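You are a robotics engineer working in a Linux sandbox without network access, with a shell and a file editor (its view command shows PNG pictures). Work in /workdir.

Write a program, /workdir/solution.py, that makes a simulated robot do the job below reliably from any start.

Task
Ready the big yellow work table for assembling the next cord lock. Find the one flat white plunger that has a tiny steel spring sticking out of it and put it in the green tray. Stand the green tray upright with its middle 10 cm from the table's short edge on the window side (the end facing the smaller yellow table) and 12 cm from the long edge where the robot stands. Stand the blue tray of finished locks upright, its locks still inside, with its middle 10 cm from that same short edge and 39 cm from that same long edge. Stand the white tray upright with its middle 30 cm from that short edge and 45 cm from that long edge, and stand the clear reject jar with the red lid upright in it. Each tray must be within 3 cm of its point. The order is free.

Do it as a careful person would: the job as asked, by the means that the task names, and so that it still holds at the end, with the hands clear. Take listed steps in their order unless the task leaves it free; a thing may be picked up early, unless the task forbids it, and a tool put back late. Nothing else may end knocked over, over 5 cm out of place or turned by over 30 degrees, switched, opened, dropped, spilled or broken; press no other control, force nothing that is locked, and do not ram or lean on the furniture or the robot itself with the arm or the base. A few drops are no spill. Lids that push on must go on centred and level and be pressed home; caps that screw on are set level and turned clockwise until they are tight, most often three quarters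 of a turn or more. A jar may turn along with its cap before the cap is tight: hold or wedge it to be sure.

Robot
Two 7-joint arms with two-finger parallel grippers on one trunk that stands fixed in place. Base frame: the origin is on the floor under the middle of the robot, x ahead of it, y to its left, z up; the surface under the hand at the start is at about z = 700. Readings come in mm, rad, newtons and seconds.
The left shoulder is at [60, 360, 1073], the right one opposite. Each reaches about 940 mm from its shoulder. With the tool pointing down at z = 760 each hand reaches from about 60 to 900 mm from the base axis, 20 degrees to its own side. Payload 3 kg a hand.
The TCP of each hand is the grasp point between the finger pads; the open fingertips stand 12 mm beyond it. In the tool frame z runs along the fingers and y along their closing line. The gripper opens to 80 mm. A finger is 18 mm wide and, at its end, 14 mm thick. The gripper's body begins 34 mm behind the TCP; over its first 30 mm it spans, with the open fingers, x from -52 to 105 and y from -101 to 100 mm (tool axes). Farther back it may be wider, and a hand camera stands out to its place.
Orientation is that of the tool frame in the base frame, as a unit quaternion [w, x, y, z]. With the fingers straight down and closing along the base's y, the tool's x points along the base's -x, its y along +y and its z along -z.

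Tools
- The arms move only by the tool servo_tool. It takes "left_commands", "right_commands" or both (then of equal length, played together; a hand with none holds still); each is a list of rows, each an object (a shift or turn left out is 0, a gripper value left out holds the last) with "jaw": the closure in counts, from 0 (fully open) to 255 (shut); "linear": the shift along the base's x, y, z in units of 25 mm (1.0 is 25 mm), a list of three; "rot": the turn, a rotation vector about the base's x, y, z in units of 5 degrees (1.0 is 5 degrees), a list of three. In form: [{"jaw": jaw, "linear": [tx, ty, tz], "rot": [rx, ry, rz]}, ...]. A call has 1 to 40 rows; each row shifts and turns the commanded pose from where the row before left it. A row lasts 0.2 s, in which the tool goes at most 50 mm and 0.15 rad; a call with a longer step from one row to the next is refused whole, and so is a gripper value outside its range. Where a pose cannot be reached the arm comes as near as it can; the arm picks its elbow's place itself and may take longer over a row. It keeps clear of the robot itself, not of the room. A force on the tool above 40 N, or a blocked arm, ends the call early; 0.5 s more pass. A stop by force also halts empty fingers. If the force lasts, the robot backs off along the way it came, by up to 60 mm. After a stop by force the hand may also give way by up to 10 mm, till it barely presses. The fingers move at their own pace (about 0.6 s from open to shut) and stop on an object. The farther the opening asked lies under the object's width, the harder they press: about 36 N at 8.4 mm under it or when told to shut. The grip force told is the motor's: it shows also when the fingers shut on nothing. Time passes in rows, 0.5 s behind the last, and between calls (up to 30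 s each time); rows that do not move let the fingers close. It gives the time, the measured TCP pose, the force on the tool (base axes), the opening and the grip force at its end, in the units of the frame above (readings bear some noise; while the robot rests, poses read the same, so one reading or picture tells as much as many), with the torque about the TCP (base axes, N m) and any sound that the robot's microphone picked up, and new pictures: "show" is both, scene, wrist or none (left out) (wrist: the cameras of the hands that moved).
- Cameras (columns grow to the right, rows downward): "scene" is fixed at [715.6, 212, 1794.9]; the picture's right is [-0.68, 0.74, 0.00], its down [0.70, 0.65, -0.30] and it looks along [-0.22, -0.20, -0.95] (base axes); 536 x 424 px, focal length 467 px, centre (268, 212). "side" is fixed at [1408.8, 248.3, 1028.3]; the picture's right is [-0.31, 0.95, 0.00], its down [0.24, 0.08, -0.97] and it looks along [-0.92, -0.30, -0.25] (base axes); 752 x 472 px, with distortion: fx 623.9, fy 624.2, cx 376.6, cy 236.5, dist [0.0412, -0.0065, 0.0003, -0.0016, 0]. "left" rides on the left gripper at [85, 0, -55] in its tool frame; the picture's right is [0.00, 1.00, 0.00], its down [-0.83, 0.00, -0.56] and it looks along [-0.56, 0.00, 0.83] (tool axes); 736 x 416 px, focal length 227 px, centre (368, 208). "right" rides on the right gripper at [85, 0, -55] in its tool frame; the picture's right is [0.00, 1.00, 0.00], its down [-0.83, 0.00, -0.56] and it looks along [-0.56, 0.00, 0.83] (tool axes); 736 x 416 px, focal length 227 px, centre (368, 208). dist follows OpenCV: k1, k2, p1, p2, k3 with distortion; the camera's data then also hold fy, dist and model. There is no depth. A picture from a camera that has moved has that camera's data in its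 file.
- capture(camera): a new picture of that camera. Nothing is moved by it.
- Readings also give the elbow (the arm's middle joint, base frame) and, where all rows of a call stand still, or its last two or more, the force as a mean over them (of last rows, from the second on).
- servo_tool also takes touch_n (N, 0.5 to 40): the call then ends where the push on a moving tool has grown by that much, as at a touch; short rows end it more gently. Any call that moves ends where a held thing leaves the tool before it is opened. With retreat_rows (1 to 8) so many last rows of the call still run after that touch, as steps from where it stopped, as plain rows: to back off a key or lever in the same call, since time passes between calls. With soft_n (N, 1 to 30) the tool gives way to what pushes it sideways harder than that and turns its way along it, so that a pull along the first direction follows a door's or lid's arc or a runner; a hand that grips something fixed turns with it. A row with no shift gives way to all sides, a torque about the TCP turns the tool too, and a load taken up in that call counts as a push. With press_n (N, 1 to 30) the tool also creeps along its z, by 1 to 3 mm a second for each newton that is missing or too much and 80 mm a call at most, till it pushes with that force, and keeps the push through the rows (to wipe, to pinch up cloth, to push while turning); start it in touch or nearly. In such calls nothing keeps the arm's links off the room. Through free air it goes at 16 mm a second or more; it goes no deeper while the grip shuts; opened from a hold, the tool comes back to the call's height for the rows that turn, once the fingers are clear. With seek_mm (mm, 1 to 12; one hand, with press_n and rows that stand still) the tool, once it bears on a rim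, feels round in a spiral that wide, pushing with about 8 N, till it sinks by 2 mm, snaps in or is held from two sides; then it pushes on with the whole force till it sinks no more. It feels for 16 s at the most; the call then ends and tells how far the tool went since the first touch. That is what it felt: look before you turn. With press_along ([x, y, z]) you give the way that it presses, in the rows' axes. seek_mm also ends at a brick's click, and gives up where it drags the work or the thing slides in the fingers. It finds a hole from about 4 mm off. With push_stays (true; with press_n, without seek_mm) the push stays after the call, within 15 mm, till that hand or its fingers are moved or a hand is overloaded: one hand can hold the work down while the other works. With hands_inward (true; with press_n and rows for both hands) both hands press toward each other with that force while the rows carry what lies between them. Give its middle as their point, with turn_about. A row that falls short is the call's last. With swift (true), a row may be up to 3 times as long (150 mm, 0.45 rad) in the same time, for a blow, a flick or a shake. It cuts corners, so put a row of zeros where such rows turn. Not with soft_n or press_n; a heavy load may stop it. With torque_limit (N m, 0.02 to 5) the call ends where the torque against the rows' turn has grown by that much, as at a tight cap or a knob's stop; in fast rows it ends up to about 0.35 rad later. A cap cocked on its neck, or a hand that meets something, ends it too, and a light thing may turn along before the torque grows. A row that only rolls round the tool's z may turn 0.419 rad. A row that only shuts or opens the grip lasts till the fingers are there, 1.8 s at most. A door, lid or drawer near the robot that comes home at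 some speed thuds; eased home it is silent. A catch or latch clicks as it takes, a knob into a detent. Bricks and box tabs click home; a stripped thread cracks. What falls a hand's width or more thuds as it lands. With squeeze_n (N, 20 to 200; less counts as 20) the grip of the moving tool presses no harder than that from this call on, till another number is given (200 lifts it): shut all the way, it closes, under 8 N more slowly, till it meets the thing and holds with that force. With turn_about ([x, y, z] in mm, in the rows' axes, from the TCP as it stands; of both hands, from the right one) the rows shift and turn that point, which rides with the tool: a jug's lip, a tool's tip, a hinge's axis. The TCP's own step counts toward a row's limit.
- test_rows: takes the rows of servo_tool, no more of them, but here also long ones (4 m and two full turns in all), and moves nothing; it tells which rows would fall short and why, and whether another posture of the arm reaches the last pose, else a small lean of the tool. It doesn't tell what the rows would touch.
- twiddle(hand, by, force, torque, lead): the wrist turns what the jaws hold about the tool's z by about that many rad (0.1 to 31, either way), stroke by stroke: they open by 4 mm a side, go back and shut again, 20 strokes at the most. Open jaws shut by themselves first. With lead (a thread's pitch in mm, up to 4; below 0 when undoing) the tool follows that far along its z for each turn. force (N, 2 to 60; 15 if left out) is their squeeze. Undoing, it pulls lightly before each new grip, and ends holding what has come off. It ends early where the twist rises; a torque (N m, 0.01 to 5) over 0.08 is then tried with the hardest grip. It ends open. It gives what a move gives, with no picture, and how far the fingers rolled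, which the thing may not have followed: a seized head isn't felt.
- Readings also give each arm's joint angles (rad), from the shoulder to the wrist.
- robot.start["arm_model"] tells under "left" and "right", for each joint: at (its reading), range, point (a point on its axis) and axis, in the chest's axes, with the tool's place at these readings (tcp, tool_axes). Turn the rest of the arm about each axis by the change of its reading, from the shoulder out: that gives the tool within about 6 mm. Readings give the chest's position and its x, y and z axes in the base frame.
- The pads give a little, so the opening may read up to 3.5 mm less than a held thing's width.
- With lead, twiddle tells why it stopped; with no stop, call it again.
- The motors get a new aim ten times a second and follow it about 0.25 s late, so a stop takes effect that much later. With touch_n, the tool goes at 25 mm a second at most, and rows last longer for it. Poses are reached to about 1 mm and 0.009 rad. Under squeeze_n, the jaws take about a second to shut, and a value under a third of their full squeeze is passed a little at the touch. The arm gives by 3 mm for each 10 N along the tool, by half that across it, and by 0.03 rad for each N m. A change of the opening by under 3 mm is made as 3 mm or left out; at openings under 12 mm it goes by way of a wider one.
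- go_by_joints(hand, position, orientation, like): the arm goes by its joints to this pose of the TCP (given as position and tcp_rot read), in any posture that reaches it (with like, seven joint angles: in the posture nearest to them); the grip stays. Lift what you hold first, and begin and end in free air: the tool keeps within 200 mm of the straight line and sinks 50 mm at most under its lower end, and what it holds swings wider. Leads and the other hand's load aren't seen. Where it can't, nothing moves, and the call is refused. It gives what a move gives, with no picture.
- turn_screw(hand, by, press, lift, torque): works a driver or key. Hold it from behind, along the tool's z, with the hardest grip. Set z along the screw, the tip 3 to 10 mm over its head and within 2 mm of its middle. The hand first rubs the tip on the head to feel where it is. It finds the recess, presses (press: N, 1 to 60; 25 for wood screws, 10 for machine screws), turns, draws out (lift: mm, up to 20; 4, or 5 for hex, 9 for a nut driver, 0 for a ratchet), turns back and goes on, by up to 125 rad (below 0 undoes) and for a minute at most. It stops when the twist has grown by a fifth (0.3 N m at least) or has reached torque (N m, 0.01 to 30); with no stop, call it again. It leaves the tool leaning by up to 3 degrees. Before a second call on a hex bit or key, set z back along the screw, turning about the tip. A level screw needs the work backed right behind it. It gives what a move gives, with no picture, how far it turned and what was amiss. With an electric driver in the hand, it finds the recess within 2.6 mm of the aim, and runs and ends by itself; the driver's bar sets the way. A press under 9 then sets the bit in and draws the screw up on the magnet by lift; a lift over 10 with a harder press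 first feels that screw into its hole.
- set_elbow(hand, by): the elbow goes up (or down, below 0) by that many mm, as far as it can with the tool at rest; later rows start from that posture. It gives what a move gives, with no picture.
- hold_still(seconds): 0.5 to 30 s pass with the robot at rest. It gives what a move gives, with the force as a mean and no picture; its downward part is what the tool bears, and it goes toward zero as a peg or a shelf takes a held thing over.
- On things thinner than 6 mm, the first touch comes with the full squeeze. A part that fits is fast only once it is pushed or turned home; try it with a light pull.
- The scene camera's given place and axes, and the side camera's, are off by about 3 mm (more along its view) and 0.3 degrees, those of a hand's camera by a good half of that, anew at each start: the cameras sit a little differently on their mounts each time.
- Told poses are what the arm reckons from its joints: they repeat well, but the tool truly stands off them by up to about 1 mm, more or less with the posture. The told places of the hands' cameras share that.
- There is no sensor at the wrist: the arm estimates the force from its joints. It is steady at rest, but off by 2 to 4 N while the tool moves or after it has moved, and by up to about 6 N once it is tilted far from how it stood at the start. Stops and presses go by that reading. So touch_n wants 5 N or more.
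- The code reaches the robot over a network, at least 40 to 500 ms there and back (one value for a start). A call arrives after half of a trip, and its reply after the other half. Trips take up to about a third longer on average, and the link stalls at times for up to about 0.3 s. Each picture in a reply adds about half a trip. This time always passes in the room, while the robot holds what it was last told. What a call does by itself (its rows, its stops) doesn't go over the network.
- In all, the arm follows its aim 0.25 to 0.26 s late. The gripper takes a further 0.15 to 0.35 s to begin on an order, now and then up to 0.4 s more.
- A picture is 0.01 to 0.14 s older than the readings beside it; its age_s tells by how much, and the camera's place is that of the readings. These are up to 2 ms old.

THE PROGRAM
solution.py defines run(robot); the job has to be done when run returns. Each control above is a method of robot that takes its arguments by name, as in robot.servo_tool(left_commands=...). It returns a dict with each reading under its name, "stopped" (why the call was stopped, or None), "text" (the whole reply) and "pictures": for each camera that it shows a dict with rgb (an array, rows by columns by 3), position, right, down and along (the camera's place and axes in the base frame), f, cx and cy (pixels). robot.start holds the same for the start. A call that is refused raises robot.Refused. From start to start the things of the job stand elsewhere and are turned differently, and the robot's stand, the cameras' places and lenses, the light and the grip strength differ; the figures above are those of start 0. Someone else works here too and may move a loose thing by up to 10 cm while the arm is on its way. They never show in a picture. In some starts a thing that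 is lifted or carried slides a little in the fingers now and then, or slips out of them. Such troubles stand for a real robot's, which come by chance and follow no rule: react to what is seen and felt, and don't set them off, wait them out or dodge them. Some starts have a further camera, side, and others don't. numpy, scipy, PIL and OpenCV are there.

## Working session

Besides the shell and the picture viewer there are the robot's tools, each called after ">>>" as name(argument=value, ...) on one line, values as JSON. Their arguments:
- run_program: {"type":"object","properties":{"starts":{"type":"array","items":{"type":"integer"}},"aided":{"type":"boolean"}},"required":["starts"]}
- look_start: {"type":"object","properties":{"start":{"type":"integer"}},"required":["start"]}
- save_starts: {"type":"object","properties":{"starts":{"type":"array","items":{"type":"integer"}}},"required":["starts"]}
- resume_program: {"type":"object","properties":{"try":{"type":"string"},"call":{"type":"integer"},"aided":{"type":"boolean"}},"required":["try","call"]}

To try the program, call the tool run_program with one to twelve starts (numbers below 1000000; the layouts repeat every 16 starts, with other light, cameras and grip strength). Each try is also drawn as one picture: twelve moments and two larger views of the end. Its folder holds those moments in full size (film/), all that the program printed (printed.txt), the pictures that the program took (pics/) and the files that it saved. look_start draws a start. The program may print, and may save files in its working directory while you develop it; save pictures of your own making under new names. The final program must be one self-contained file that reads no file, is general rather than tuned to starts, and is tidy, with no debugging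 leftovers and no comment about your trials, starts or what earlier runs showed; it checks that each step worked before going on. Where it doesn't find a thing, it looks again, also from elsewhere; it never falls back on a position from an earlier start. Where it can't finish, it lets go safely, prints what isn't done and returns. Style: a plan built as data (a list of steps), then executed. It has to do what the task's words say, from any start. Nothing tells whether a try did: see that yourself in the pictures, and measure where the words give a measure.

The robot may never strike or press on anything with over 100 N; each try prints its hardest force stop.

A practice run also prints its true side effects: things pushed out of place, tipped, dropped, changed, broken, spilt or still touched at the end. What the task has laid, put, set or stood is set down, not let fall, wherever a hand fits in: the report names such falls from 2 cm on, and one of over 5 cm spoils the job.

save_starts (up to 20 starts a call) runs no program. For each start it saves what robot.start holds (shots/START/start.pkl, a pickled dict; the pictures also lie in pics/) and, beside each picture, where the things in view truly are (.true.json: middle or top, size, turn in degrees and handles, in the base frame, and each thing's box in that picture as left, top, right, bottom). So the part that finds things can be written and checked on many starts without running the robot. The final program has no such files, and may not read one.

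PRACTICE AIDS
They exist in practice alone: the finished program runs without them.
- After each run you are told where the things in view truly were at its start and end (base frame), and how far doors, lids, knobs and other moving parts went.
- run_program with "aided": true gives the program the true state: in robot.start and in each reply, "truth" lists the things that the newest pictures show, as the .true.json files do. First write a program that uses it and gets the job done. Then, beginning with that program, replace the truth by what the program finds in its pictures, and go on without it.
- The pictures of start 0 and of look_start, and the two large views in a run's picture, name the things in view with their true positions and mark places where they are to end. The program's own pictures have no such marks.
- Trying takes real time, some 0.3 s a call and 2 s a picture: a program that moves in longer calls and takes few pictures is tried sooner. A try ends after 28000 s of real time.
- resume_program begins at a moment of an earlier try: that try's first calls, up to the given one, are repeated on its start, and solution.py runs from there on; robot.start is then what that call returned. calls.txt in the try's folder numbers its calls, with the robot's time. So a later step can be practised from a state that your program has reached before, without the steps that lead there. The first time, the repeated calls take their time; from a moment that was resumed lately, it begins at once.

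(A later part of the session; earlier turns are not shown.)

```bash
cd /workdir/dev; cp good_v6_final.py ../solution.py; cat build.sh; cat s5_job.py
```

```text
cd /workdir/dev
cat s1_head.py s2_view.py s3_plunger.py s4_plan.py s5_job.py > lib.py
cat lib.py dbg.py > ../solution.py
printf '\n\ndef debug(*a):\n    print("   ",*a)\ndef odd(r): return ""\n' >> lib.py
# ---------------------------------------------------------------------------- moving

class Arms:
    """Moves the hands through poses and keeps the newest readings."""

    def __init__(self, robot):
        self.robot = robot
        self.reading = dict(robot.start)

    def pose(self, hand):
        position, axes = tool_pose(self.reading, hand)
        angle = np.degrees(np.arccos(np.clip(-axes[2, 2], -1, 1)))
        pose = np.array([*position, 0.0, *(angle * unit(bearing(axes[:, 2])))])
        heading = (tool_axes(pose).T @ axes)[:, 0]
        pose[3] = wrist_yaw(hand, position, -bearing(heading))
        return pose

    def width(self, hand):
        return self.reading[hand + "_width"]

    def picture(self, camera):
        self._call("capture", camera=camera)
        return View(camera, self.reading["pictures"][camera], self.reading)

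    def _call(self, control, **arguments):
        try:
            reply = getattr(self.robot, control)(**arguments)
        except self.robot.Refused as refusal:
            raise Trouble(f"{control} was refused: {refusal}") from refusal
        self.reading.update(reply)
        return reply

    def _rows(self, hand, poses, paces, turn_pace):
        chain = [self.pose(hand)]
        for pose, pace in zip(poses, np.broadcast_to(paces, len(poses))):
            change = pose - chain[-1]
            turn = abs(change[3]) + np.linalg.norm(change[4:])
            count = int(np.ceil(max(np.linalg.norm(change[:3]) / pace, turn / turn_pace, 1)))
            chain.extend(np.linspace(chain[-1], pose, count + 1)[1:])
        chain = np.array(chain)
        attitude = Rotation.from_matrix(tool_axes(chain))
        turns = np.degrees((attitude[1:] * attitude[:-1].inv()).as_rotvec())
        return [{"linear": (shift / 25).tolist(), "rot": (turn / 5).tolist()}
                for shift, turn in zip(np.diff(chain[:, :3], axis=0), turns)]

    def _send(self, hand, rows, **options):
        """Play rows, 40 to a call; tells why the hand was stopped, or None."""
        for first in range(0, len(rows), 40):
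            stopped = self._call("servo_tool", **{hand + "_commands": rows[first:first + 40]}, **options)["stopped"]
            debug("  send", hand, len(rows), options, "->", np.round(self.pose(hand), 1).tolist(), self.width(hand), self.reading[hand + "_contact_force"], "q", np.round(self.reading[hand + "_joint angles"], 1).tolist(), round(self.reading[hand + "_elbow"][2]), self.reading["stopped"], odd(self.reading))
            if stopped and "left the tool" in stopped:
                raise Slip("it slipped out of the fingers")
            if stopped:
                return stopped
        return None

    def can_follow(self, hand, poses):
        self.make_room(hand)
        rows = self._rows(hand, poses, 2000.0, 170.0)
        reply = self._call("test_rows", **{hand + "_commands": rows})
        debug("test", reply["text"][:200])
        return f"{hand} hand would fall short" not in reply["text"]

    def follow(self, hand, poses, pace=45.0, turn_pace=8.0, opening=None, **options):
        """Go through the poses in mm and degrees a row; trouble if the hand does not arrive."""
        rows = self._rows(hand, poses, pace, turn_pace)
        if opening is not None:
            rows[-1]["jaw"] = jaw_counts(opening)
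        stopped = self._send(hand, rows, **options)
        if stopped:
            raise Trouble(f"the {hand} hand was {stopped}")
        if np.linalg.norm(self.pose(hand)[:3] - poses[-1][:3]) > 8:
            debug("short", np.round(poses[-1], 1).tolist(), self.reading["text"])
            raise Trouble(f"the {hand} hand fell short of its aim")

    def _go(self, hand, pose, opening):
        """Up, across and down; across by the joints, as a straight way may flip the arm at its shoulder."""
        poses = swing(hand, self.pose(hand), pose)
        if len(poses) > 1:
            if self.pose(hand)[2] < FREE_Z - 5:
                self.follow(hand, poses[:2])
            x, y, z, w = Rotation.from_matrix(tool_axes(poses[-3])).as_quat()
            try:
                self._call("go_by_joints", hand=hand, position=poses[-3][:3].tolist(), orientation=[w, x, y, z],
                           like=elbow_up(hand, poses[-3]))
                debug("  joints", hand, np.round(poses[-3]).tolist(), "q", np.round(self.reading[hand + "_joint angles"], 1).tolist(), round(self.reading[hand + "_elbow"][2]), self.reading["time"], self.reading["stopped"], odd(self.reading))
            except Trouble as trouble:
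                debug("NOJOINTS", np.round(poses[-3]).tolist(), trouble)
                self.follow(hand, poses[1:-2])
            if np.linalg.norm(self.pose(hand)[:3] - poses[-3][:3]) > 8:
                raise Trouble(f"the {hand} hand was stopped on its way")
        self.follow(hand, poses[-2:], opening=opening)

    def travel(self, hand, pose, opening=None):
        """Bring an empty hand to a pose by way of free air, with the other one out of its way."""
        self.make_room(hand)
        self._go(hand, pose, opening)

    def make_room(self, hand):
        self.park(HANDS[1 - HANDS.index(hand)])

    def park(self, hand):
        if np.abs(self.pose(hand) - PARKED[hand]).max() > 10:
            self._go(hand, PARKED[hand], 80.0)

    def jaws(self, hand, opening):
        self._send(hand, [{"jaw": jaw_counts(opening)}])
        return self.width(hand)

    def feel(self, hand, pose, early):
        """Go gently toward a pose till the hand touches something; tells how far it stayed away.

        A touch more than `early` before the pose has to be felt twice.
        """
        for pace, force in ((3.0, 6.0), (1.5, 7.0)):
            here = self.pose(hand)
            near = pose + (here - pose) * min(9 / max(np.linalg.norm((here - pose)[:3]), 1), 1)
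            rows = self._rows(hand, [near, pose], [pace, 1.3], 2.0)
            self._send(hand, rows, touch_n=force)
            short = float(np.linalg.norm(self.pose(hand)[:3] - pose[:3]))
            if short <= early:
                break
        return short


def jaw_counts(opening):
    return int(round(255 * (1 - opening / 80)))


# ---------------------------------------------------------------------------- doing the job

HELD_WIDTH = {"plunger": (9.0, 21.0), "jar": (58.0, 68.0),
              "green tray": (0.9, 12.0), "blue tray": (0.9, 12.0), "white tray": (0.9, 12.0)}
EMPTY_WIDTH = 0.9      # shut fingers that read less than this hold nothing
CLOSE_ENOUGH = 18.0    # for a tray to count as standing at its point
SPRING_SCORE = 0.17    # from here on a plunger counts as having a spring
WORTH_A_DETOUR = 400   # a way round is taken if it costs no more than this, in mm of free way


class Job:
    """What is known of the table, and the steps that change it."""

    def __init__(self, robot):
        self.arms = Arms(robot)
        self.table = None
        self.scene_error = None
        self.places = {}
        self.clutter = None
        self.fresh = False
        self.plunger_hint = None
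        self.plunger_view = None
        self.plunger_in_tray = False
        self.locks_area = None
        self.failed_grasps = []

    # ------------------------------------------------------------------ looking

    def survey(self):
        """With the hands parked, find the table, the trays, the jar and all else that stands about."""
        if self.fresh:
            return
        for hand in sorted(HANDS, key=lambda hand: self.arms.pose(hand)[2]):
            self.arms.park(hand)
        views = [self.arms.picture(camera) for camera in ("scene",) + HANDS]
        if self.scene_error is None:
            self.scene_error = scene_error(views[0], views[1:], self._recognise(views))
            self.table = None
        views[0].position[:2] -= self.scene_error
        for other_side in ("left", "right", None):
            found = self._recognise(views)
            if len(found) == len(SHAPES) or other_side is None:
                break
            self.arms.travel(other_side, OVER_TABLE[other_side])
            views.append(self.arms.picture(other_side))
        if self.table is None:
            raise Trouble("the table's edges are not to be seen")
        for name in SHAPES:
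            known = self.places.pop(name, None)
            if name in found:
                same = known and np.linalg.norm(known.xy - found[name].xy) < 12
                self.places[name] = known._replace(yaw=found[name].yaw) if same else found[name]
                for view in views:
                    view.hide(body_points(name, found[name], 9.0))
        self.clutter = clutter_heights(views, self.table)
        self.fresh = True
        debug("survey", {k: (np.round(p.xy).tolist(), round(p.yaw)) for k, p in self.places.items()})

    def _recognise(self, views):
        if self.table is None:
            try:
                self.table = Table(views)
            except Trouble:
                return {}
        grid = Grid((150, -800), (1150, 800), 3.0)
        places = {name: find(name, views, grid, self.table.inset(grid.xy) > 0) for name in SHAPES}
        return {name: place for name, place in places.items() if place}

    def place_of(self, name):
        if name not in self.places:
            raise Trouble(f"the {name} is not to be seen")
        return self.places[name]

    def look_at(self, xy, height):
        """A hand camera's view of a point of the table, or None if no hand gets there."""
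        hands = sorted(HANDS, key=lambda hand: np.linalg.norm(self.arms.pose(hand)[:2] - xy))
        for hand, pose in itertools.islice(looking_poses(hands, xy, height), 12):
            if self.arms.can_follow(hand, swing(hand, self.arms.pose(hand), pose)):
                self.arms.travel(hand, pose, 80.0)
                return self.arms.picture(hand)
        return None

    def refind(self, name, view):
        """Measure a tray's or the jar's place anew in a close view; tells how far off it was."""
        known = self.place_of(name)
        grid = Grid.about(known.xy, 230, 2.0)
        nearby = np.linalg.norm(grid.xy - known.xy, axis=-1) < 130
        place = view and find(name, [view], grid, nearby, self.standing_height(name))
        if not place:
            raise Trouble(f"the {name} is not where it was seen")
        if name == "jar":
            place = place._replace(yaw=known.yaw)
        place = place._replace(yaw=known.yaw + wrap(place.yaw - known.yaw, 180))
        self.places[name] = place
        debug("refind", name, np.round(place.xy, 1), round(place.yaw, 1), round(place.score, 2))
        return np.linalg.norm(place.xy - known.xy) + abs(place.yaw - known.yaw)

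    def inspect(self, name):
        """Look into a tray from above, and note what it holds."""
        view = self.look_at(self.place_of(name).xy, 250.0)
        if view and name == "white tray" and "jar" in self.places:
            if self.jar_in_tray(40.0):
                self.refind("jar", view)
            view.hide(body_points("jar", self.places["jar"], 3.0))
        self.refind(name, view)
        area = white_area(view, name, self.places[name])
        debug("area", name, area)
        if name == "green tray":
            self.plunger_in_tray = area > 60
        elif name == "blue tray":
            self.locks_area = (self.locks_area[0] if self.locks_area else area, area)

    def spring_plunger_in(self, view):
        found = spring_plungers(view, self.table)
        debug("plungers", [(np.round(p.xy, 1).tolist(), round(p.yaw), round(p.score, 2)) for p in found[:2]])
        return found[0] if found and found[0].score > SPRING_SCORE else None

    def search_plunger(self):
        """Look closely at all small things on the table, the likeliest first, till one has a spring; or False."""
        hint = self.goal_point("green tray") if self.plunger_hint is None else self.plunger_hint
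        small = self.clutter == HEIGHT_OF["small parts"]
        spots = MAP.xy[small & ~ndimage.binary_erosion(small, iterations=4)]
        if self.plunger_hint is not None:
            spots = np.vstack([hint, spots])
        bare = MAP.xy[::6, ::6].reshape(-1, 2)
        bare = bare[(self.table.inset(bare) > 0) & (np.linalg.norm(bare - hint, axis=1) < 350)]
        for height, unseen in ((180.0, spots), (150.0, bare)):
            for _ in range(8):
                if not len(unseen):
                    break
                spot = unseen[np.argmin(np.linalg.norm(unseen - hint, axis=1))]
                view = self.look_at(spot, height)
                place = view and self.spring_plunger_in(view)
                if place:
                    self.places["plunger"], self.plunger_view, self.plunger_hint = place, view, place.xy
                    return True
                seen = np.linalg.norm(unseen - spot, axis=1) < 25
                if view:
                    around = at_height(unseen[:, None] + 18 * unit(np.arange(0, 360, 90)).T, TABLE_Z)
                    steep = np.linalg.norm(unseen - view.position[:2], axis=1) < 0.8 * height
                    seen |= view.sees(around).all(1) & steep
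                unseen = unseen[~seen]
        return False

    # ------------------------------------------------------------------ reckoning

    def goal_point(self, name):
        return next(self.table.point(*aim) for action, thing, aim in PLAN if (action, thing) == ("stand at", name))

    def jar_in_tray(self, room=-18.0):
        """Whether the jar's middle lies inside the white tray's outline, grown by `room`."""
        return ("jar" in self.places and "white tray" in self.places
                and footprint("white tray", self.places["white tray"], self.places["jar"].xy) < room)

    def standing_height(self, name):
        return TRAY_FLOOR if name == "jar" and self.jar_in_tray() else 0.0

    def heights(self, names):
        """A map of the heights of the named things."""
        heights = np.zeros(MAP.shape)
        for name in names:
            top = SHAPES[name].height if name in SHAPES else HEIGHT_OF["small parts"]
            heights = np.maximum(heights, top * (footprint(name, self.places[name], MAP.xy) < 2))
        return heights

    def grasps(self, name):
        """The ways to take a thing; those that have failed at this place come last."""
        place = self.place_of(name)
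        if name == "plunger":
            grasps = plunger_grasps(place, self.plunger_view, self.table)
        else:
            grasps = jar_grasps(place, self.standing_height(name)) if name == "jar" else tray_grasps(name, place)
        failed = [grasp for thing, xy, grasp in self.failed_grasps
                  if thing == name and np.linalg.norm(xy - place.xy) < 25]
        for grasp in grasps:
            alike = sum(other.hold.hand == grasp.hold.hand and abs(other.yaw - grasp.yaw) < 25 for other in failed)
< truncated lines 310-324 >
...tes(name, self.places[name], self.table, *self.obstacles(name, loose)[:2])[:8]:
            hand = route.grasp.hold.hand
            way = [*swing(hand, self.arms.pose(hand), along_tool(route.poses[0], -HOVER[name])), *route.poses]
            debug("drag", name, route.grasp.hold, "cost", round(route.cost), np.round(route.poses).tolist())
            if self.arms.can_follow(hand, way):
                return route
        return None

    def choose_route(self, name, goal, resting_cost, loose=()):
        """The cheapest route that the arm itself confirms, from the approach to the setting down; or None."""
        place = self.place_of(name)
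        maps = self.obstacles(name, loose, goal.into)
        router = Router(name, place, goal, self.table, maps, resting_cost)
        for route in itertools.islice(router.routes(self.grasps(name)), 8):
            hold = route.grasp.hold
            grip = hand_poses(hold, place.xy, route.grasp.yaw)
            way = [*swing(hold.hand, self.arms.pose(hold.hand), along_tool(grip, -HOVER[name])), grip,
                   *route.poses[::len(route.poses) // 20 + 1], route.poses[-1],
                   raised(route.poses[-1], hold.z - route.poses[-1][2])]
            debug("route", name, hold, round(route.grasp.yaw), "cost", round(route.cost), "lift",
                  round(route.poses[:, 2].max() - hold.z), "to", np.round(route.poses[-1]), route.arrives)
            if self.arms.can_follow(hold.hand, way):
                return route
        return None

    def in_the_way(self, names, swept):
        """Those of the named trays or jar that stand in or close by a swept space, the deepest in it first."""
        gaps = {name: footprint(name, self.places[name], swept[swept[:, 2] < SHAPES[name].height + 5, :2]).min()
                for name in names}
        return sorted((name for name in names if gaps[name] < 18), key=gaps.get)

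    # ------------------------------------------------------------------ handling

    def holds(self, hand, name):
        low, high = HELD_WIDTH[name]
        return low < self.arms.width(hand) < high

    def approach(self, name, grasp):
        """Hover before the grasp and look once more; gives the hand's pose for it."""
        hold, known = grasp.hold, self.places[name]
        self.arms.travel(hold.hand, along_tool(hand_poses(hold, known.xy, grasp.yaw), -HOVER[name]), hold.opening)
        view = self.arms.picture(hold.hand)
        if name == "plunger":
            found = spring_plungers(view, self.table)
            same = [place for place in found if np.linalg.norm(place.xy - known.xy) < 8 and place.score > 0.08]
            debug("hover plunger", [(np.round(p.xy, 1).tolist(), round(p.yaw), round(p.score, 2)) for p in found[:2]])
            if not same or abs(wrap(same[0].yaw - known.yaw)) > 10:
                raise Trouble("the plunger is not where it was seen")
            self.places[name] = same[0]._replace(yaw=known.yaw + wrap(same[0].yaw - known.yaw))
        elif self.refind(name, view) > 20:
            raise Trouble(f"the {name} has been moved")
        place = self.places[name]
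        return hand_poses(hold, place.xy, grasp.yaw + place.yaw - known.yaw)

    def grip(self, name, hand, pose):
        """Bring the open fingers round the thing, by touch, and shut them."""
        self.arms.follow(hand, [along_tool(pose, -HOVER[name])], 15.0)
        self.arms.follow(hand, [along_tool(pose, -50.0 if name == "jar" else -30.0)], 15.0)
        if name == "plunger":
            self.arms.follow(hand, [raised(pose, 14.0)], 8.0)
            short = self.arms.feel(hand, raised(pose, -4.5), 5.8)
            debug("touch", short)
            if short > 5.8:
                raise Trouble("a finger came down on something beside the plunger")
            self.arms.follow(hand, [raised(self.arms.pose(hand), 1.0)])
        elif self.arms.feel(hand, pose, 3.0) > 3.0:
            raise Trouble(f"a finger came down on the {name} or on something beside it")
        self.arms.jaws(hand, 0.0)
        debug("shut", self.arms.width(hand))
        if not self.holds(hand, name):
            raise Trouble(f"the fingers shut to {self.arms.width(hand):.1f} mm, so they do not hold the {name}")

    def set_down(self, hand, pose):
        """Lower the held thing till it stands; tells whether that was as low as expected."""
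        self.arms.follow(hand, [raised(pose, self.arms.pose(hand)[2] - pose[2])], 10.0)
        short = self.arms.feel(hand, raised(pose, -4.0), 8.0)
        debug("set down", short, self.arms.width(hand))
        return short < 20.0

    def put_back(self, name, hand, poses, rests, floor):
        """Take the held thing back along its way to the last free spot, never lower than it is, and set it down."""
        here = self.arms.pose(hand)
        reached = np.argmin(np.linalg.norm(poses[:, [0, 1, 3]] - here[[0, 1, 3]], axis=1))
        back = poses[max([0, *np.flatnonzero(rests[:reached + 1])]):reached + 1][::-1].copy()
        sag = 0.0 if self.holds(hand, name) or len(back) == 1 else 22.0
        back[:, 2] = np.maximum.accumulate(np.maximum(back[:, 2], here[2])) + sag
        try:
            self.arms.follow(hand, back, 12.0, 6.0)
        finally:
            here = self.arms.pose(hand)
            self.set_down(hand, raised(here, floor - here[2]))

    def let_go(self, hold):
        """Open the fingers, unless they are empty, and draw them back along their own line."""
        if self.arms.width(hold.hand) > EMPTY_WIDTH:
            self.arms.jaws(hold.hand, hold.opening)
        self.arms.follow(hold.hand, [along_tool(self.arms.pose(hold.hand), -45.0)], 12.0)

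    def aim_into(self, name, hand, goal, pose):
        """Check from above that the receiving tray is still there, and centre the pose on it."""
        view = self.arms.picture(hand)
        if name == "jar":
            tcp = self.arms.pose(hand)
            view.hide(body_points(name, Place(tcp[:2], 0, 0), 4.0) + (tcp[2] - pose[2] + TRAY_FLOOR) * UP)
        known = self.places[goal.into]
        if self.refind(goal.into, view) > 20:
            raise Trouble(f"the {goal.into} has been moved")
        return pose + np.append(self.places[goal.into].xy - known.xy, np.zeros(4))

    def carry(self, name, goal, route):
        """Pick a thing up, take it low along the route and set it down; in trouble, put it back."""
        hold, hand = route.grasp.hold, route.grasp.hold.hand
        self.fresh = False
        start = self.approach(name, route.grasp)
        correction = start - raised(route.poses[0], hold.z - route.poses[0][2])
        poses = route.poses + np.outer(np.clip(1 - np.arange(len(route.poses)) / 4, 0, 1), correction)
        floor = hold.z - self.standing_height(name)
        end = raised(route.poses[-1], floor - route.poses[-1][2])
        last_rest = max([0, *np.flatnonzero(route.rests)])
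        try:
            self.grip(name, hand, start)
            try:
                for leg, pace in zip(np.split(poses, [1, last_rest + 1]), (8.0, 18.0, 18.0)):
                    if len(leg):
                        self.arms.follow(hand, leg, pace, 6.0)
                    if not self.holds(hand, name):
                        raise Slip("it slid in the fingers")
                if goal.into and route.arrives:
                    end = self.aim_into(name, hand, goal, raised(end, TRAY_FLOOR))
                if not self.set_down(hand, end):
                    raise Trouble(f"the {name} came down on something")
            except Trouble:
                if self.arms.width(hand) > EMPTY_WIDTH:
                    self.put_back(name, hand, poses, route.rests, floor)
                raise
        except Trouble as trouble:
            if not isinstance(trouble, Slip):
                self.failed_grasps.append((name, self.places[name].xy, route.grasp))
            raise
        finally:
            here = self.arms.pose(hand)
            self.places[name] = Place(here[:2] - turned(hold.offset, here[3]),
                                      self.places[name].yaw + here[3] - start[3], 0.0)
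            if name == "plunger":
                self.plunger_hint = self.places.pop(name).xy
            self.let_go(hold)

    def drag(self, name, route):
        """Lay a fingertip on the plunger or behind a tray's rim, and draw the thing along the table."""
        hold, hand = route.grasp.hold, route.grasp.hold.hand
        self.fresh = False
        self.approach(name, route.grasp)
        start = hand_poses(hold, self.places[name].xy, route.grasp.yaw)
        shift = route.poses[1] - route.poses[0]
        if name == "plunger":
            self.plunger_hint = self.places.pop(name).xy
        try:
            self.arms.follow(hand, [along_tool(start, -30.0)], 15.0)
            if name == "plunger":
                self.arms.follow(hand, [raised(start, 12.0)], 8.0)
                landed = 2.0 < self.arms.feel(hand, raised(start, -7.0), 10.0) < 10.0
            else:
                landed = self.arms.feel(hand, start, 3.0) < 3.0
            if not landed:
                raise Trouble(f"the fingertip did not land on the {name} as it should")
            here = self.arms.pose(hand)
            press = {"press_n": 6.0, "press_along": [0, 0, -1]} if name == "plunger" else {}
            self.arms.follow(hand, [here] * 4 + [here + shift], 6.0, **press)
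            if name == "plunger":
                self.plunger_hint = self.plunger_hint + shift[:2]
        finally:
            self.arms.follow(hand, [raised(self.arms.pose(hand), 35.0)], 8.0)

    def move(self, name, goal):
        """Take a thing to its goal or as near as one hand gets; first clear away what is in the way.

        Tells whether the thing has been set down at the goal.
        """
        place = self.place_of(name)
        others = [other for other in SHAPES if other != name and other in self.places]
        loose = [thing for action, thing, aim in PLAN
                 if thing in others and thing != goal.into and not self.is_done(action, thing, aim)]

        def remaining(xy):
            left = np.linalg.norm(xy - goal.xy, axis=-1)
            return np.where(left < np.linalg.norm(place.xy - goal.xy) - 40, 4 * left, np.inf)

        for choose, act in ((partial(self.choose_route, name, goal, remaining), partial(self.carry, name, goal)),
                            (partial(self.choose_drag, name), partial(self.drag, name))):
            route = choose(loose)
            blockers = route and self.in_the_way(loose, route.swept)
            if blockers:
                direct, route = route, choose(())
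                dear = route is None or route.cost > direct.cost + WORTH_A_DETOUR
                if dear and any(self.set_aside(other, direct.swept) for other in blockers):
                    return False
            if route:
                act(route)
                return route.arrives
        around = at_height(Grid.about(place.xy, 110.0, 10.0).xy.reshape(-1, 2), 0.0)
        if any(self.set_aside(other, around) for other in self.in_the_way(others, around)):
            return False
        raise Trouble(f"no hand can take the {name} on from where it is")

    def set_aside(self, name, swept):
        """Carry a thing to a free spot nearby, off a swept space and the trays' points; False if there is none."""
        shape, near = SHAPES[name], self.places[name].xy
        points = cKDTree([self.goal_point(tray) for action, tray, _ in PLAN if action == "stand at" and tray != name])
        space = cKDTree(swept[swept[:, 2] < shape.height + 15, :2])
        radius = np.hypot(shape.length, shape.width) / 2

        def cost(xy):
            free = (space.query(xy)[0] > radius + 30) & (points.query(xy)[0] > radius + 125)
            return np.where(free, 4 * np.linalg.norm(xy - near, axis=-1), np.inf)

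        nowhere = Goal(near, -1.0, self.table.yaw, 90.0, None)
        route = self.choose_route(name, nowhere, cost)
        if route:
            self.carry(name, nowhere, route)
        return route is not None

    # ------------------------------------------------------------------ the steps

    def is_done(self, action, thing, aim):
        if action == "put in":
            return self.plunger_in_tray
        if action == "stand in":
            return self.jar_in_tray(-35.0)
        return thing in self.places and np.linalg.norm(self.places[thing].xy - self.table.point(*aim)) < CLOSE_ENOUGH

    def put_in(self, thing, tray):
        if self.plunger_hint is not None and footprint(tray, self.place_of(tray), self.plunger_hint) < 40:
            self.inspect(tray)
        if self.plunger_in_tray:
            return
        if not self.search_plunger():
            self.inspect(tray)
            if not self.plunger_in_tray:
                raise Trouble("no plunger with a spring is to be seen")
        elif self.move(thing, Goal(self.place_of(tray).xy, 22.0, 0.0, 1.0, tray)):
            self.inspect(tray)

    def stand_at(self, tray, aim):
        if tray == "blue tray" and self.locks_area is None:
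            self.inspect(tray)
        if self.move(tray, Goal(self.table.point(*aim), 15.1, self.table.yaw, 90.0, None)):
            self.inspect(tray)

    def stand_in(self, thing, tray):
        if self.move(thing, Goal(self.place_of(tray).xy, 0.1, 0.0, 1.0, tray)):
            self.inspect(tray)

    def work_through(self, plan):
        """Do the first step that is not done, till a fresh survey shows that all are or patience ends."""
        actions = {"put in": self.put_in, "stand at": self.stand_at, "stand in": self.stand_in}
        patience = {step: 18 for step in plan}
        while True:
            try:
                self.survey()
            except Trouble as trouble:
                print(f"Looking again: {trouble}")
                self.survey()
            step = next((step for step in plan if patience[step] > 0 and not self.is_done(*step)), None)
            if step is None:
                return
            action, thing, aim = step
            try:
                actions[action](thing, aim)
                patience[step] -= 2
            except Trouble as trouble:
                print(f"{thing}: {trouble}")
                patience[step] -= 1 if isinstance(trouble, Slip) else 3
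                self.fresh = False


def run(robot):
    job = Job(robot)
    try:
        job.work_through(PLAN)
    except Trouble as trouble:
        print(f"Stopped: {trouble}")
    if job.table and job.table.front[1] > 0:
        print("The robot stands at the table's back; the trays' points are measured from its front edge.")
    undone = [f"{thing} {action} {aim}" for action, thing, aim in PLAN if not job.is_done(action, thing, aim)]
    if job.locks_area and job.locks_area[1] < 0.75 * job.locks_area[0]:
        undone.append("fewer locks show in the blue tray than before")
    print("Not done: " + "; ".join(undone) if undone else "The table is ready.")
```

```bash
cd /workdir/dev; cat ed.py; cat strip.py; sed -n 305,328p s5_job.py; cat s1_head.py
```

```text
def sub(f,a,b):
    s=open(f).read(); assert s.count(a)==1,(f,a,s.count(a)); open(f,'w').write(s.replace(a,b))
def between(f,a,b,new):
    s=open(f).read(); assert s.count(a)==1,(f,a,s.count(a)); i=s.index(a); j=s.index(b,i+1) if b else len(s); open(f,'w').write(s[:i]+new+s[j:])
# makes final.py: the sources without their debug() statements
import ast
src="".join(open(f).read() for f in "s1_head.py s2_view.py s3_plunger.py s4_plan.py s5_job.py".split())
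drop=set()
for n in ast.walk(ast.parse(src)):
    if isinstance(n,ast.Expr) and isinstance(n.value,ast.Call) and getattr(n.value.func,'id','')=='debug':
        drop|=set(range(n.lineno,n.end_lineno+1))
out="".join(l for i,l in enumerate(src.splitlines(True),1) if i not in drop)
out=out.replace("            except Trouble as trouble:\n                self.follow","            except Trouble:\n                self.follow")
ast.parse(out); open('final.py','w').write(out)
for i,l in enumerate(out.splitlines(),1):
    if len(l)>120: print(i,len(l),l.strip()[:100])
            alike = sum(other.hold.hand == grasp.hold.hand and abs(other.yaw - grasp.yaw) < 25 for other in failed)
            yield grasp._replace(cost=grasp.cost + 1200.0 * alike)

    def obstacles(self, name, loose, receiver=None):
        """Maps of the heights round a thing: of what stays, of the loose things and of the receiving tray."""
        clutter = self.clutter.copy()
        if name == "plunger":
            clutter[(footprint(name, self.places[name], MAP.xy) < 8) & (clutter <= HEIGHT_OF["small parts"])] = 0
        fixed = np.maximum(clutter, self.heights(set(self.places) - {name, receiver, *loose}))
        return fixed, self.heights(loose), self.heights([receiver] if receiver else [])

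    def choose_drag(self, name, loose):
        """The cheapest way to draw a far thing nearer that the arm itself confirms; or None."""
        if name not in EASY_REACH:
            return None
        for route in drag_routes(name, self.places[name], self.table, *self.obstacles(name, loose)[:2])[:8]:
            hand = route.grasp.hold.hand
            way = [*swing(hand, self.arms.pose(hand), along_tool(route.poses[0], -HOVER[name])), *route.poses]
            debug("drag", name, route.grasp.hold, "cost", round(route.cost), np.round(route.poses).tolist())
            if self.arms.can_follow(hand, way):
                return route
        return None

    def choose_route(self, name, goal, resting_cost, loose=()):
"""Ready the yellow work table for the next cord lock.

The spring plunger goes into the green tray, the three trays go to their points and the reject
jar into the white tray. Lengths are in mm, angles in degrees, places in the robot's base frame.
"""
import itertools
from collections import namedtuple
from functools import partial

import cv2
import numpy as np
from scipy import ndimage
from scipy.optimize import minimize
from scipy.sparse import coo_matrix
from scipy.sparse.csgraph import dijkstra
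from scipy.spatial import cKDTree
from scipy.spatial.transform import Rotation

# ---------------------------------------------------------------------------- the job

# Steps as (action, thing, aim). A tray's aim is its distance from the table's short edge on the
# window side and from its front long edge.
PLAN = [
    ("put in", "plunger", "green tray"),
    ("stand at", "green tray", (100, 120)),
    ("stand at", "blue tray", (100, 390)),
    ("stand at", "white tray", (300, 450)),
    ("stand in", "jar", "white tray"),
]

# Top outline (length, width, corner radius), height and colour of what is recognised by its top.
Shape = namedtuple("Shape", "length width corner height colour")
SHAPES = {
    "green tray": Shape(146, 116, 18, 35, "green"),
    "blue tray": Shape(156, 126, 18, 35, "blue"),
    "white tray": Shape(126, 106, 18, 30, "white"),
    "jar": Shape(54, 54, 27, 91, "red"),
}
TABLE_Z = 700.0
TRAY_FLOOR = 4.0
TRAY_LIP = 3.0       # the lip stands out beyond the wall
TRAY_DRAFT = 10.0    # the walls lean outward
JAR_BULGE = 5.0      # the body stands out beyond the lid
PLUNGER_HEIGHT = 3.5

HANDS = ("left", "right")
SHOULDER = {"left": np.array([60.0, 360.0, 1073.0]), "right": np.array([60.0, -360.0, 1073.0])}
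CAMERA_IN_TOOL = np.array([85.0, 0.0, -55.0])
UP = np.array([0.0, 0.0, 1.0])

Place = namedtuple("Place", "xy yaw score")


class Trouble(Exception):
    """A step did not work; the message tells what was seen or felt."""


class Slip(Trouble):
    """A held thing slid in the fingers or left them."""


# ---------------------------------------------------------------------------- geometry

def unit(angle):
    return np.array([np.cos(np.radians(angle)), np.sin(np.radians(angle))])


def bearing(vector):
    return float(np.degrees(np.arctan2(vector[1], vector[0])))


def wrap(angle, period=360.0):
    return (angle + period / 2) % period - period / 2


def turned(points, angle):
    """Plane points turned about the origin."""
    c, s = unit(angle)
    return np.asarray(points, float) @ np.array([[c, s], [-s, c]])


def at_height(xy, z):
    xy = np.asarray(xy, float)
    return np.concatenate([xy, np.broadcast_to(z, xy.shape[:-1])[..., None]], -1)


def box_distance(points, length, width, corner):
    """Signed distance of plane points from a rounded rectangle about the origin."""
    q = np.abs(points) - [length / 2 - corner, width / 2 - corner]
    return np.linalg.norm(np.maximum(q, 0), axis=-1) + np.minimum(q.max(-1), 0) - corner


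def outline(shape, spacing=5.0):
    """Points round a shape's top and their outward normals."""
    half = np.array([shape.length, shape.width]) / 2 - shape.corner
    points, normals = [], []
    for side, sign in enumerate([(1, 1), (-1, 1), (-1, -1), (1, -1)]):
        for angle in np.arange(0, 90, np.degrees(spacing / shape.corner)):
            normals.append(unit(90 * side + angle))
            points.append(half * sign + shape.corner * normals[-1])
        normal, onward = unit(90 * side + 90), unit(90 * side + 180)
        for run_length in np.arange(0, 2 * half[side % 2], spacing):
            normals.append(normal)
            points.append(half * sign + shape.corner * normal + run_length * onward)
    return np.array(points), np.array(normals)


def disc(radius):
    reach = np.arange(-int(radius), int(radius) + 1)
    return (np.hypot(*np.meshgrid(reach, reach)) <= radius).astype(np.uint8)


class Grid:
    """A level raster, indexed by [x, y]."""

    def __init__(self, low, high, cell):
        self.low, self.cell = np.asarray(low, float), cell
        axes = [np.arange(a, b + cell / 2, cell) for a, b in zip(low, high)]
        self.xy = np.stack(np.meshgrid(*axes, indexing="ij"), -1)
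        self.shape = self.xy.shape[:2]

    @classmethod
    def about(cls, centre, reach, cell):
        reach = round(reach / cell) * cell
        return cls(np.asarray(centre, float) - reach, np.asarray(centre, float) + reach, cell)

    def index(self, xy):
        ij = np.clip(np.rint((np.asarray(xy) - self.low) / self.cell).astype(int), 0, np.array(self.shape) - 1)
        return ij[..., 0], ij[..., 1]


def correlate(image, kernel):
    return cv2.filter2D(image.astype(np.float32), -1, kernel.astype(np.float32), borderType=cv2.BORDER_CONSTANT)


def tool_pose(reading, hand):
    w, x, y, z = reading[hand + "_tcp_rot"]
    return np.array(reading[hand + "_position"], float), Rotation.from_quat([x, y, z, w]).as_matrix()
```

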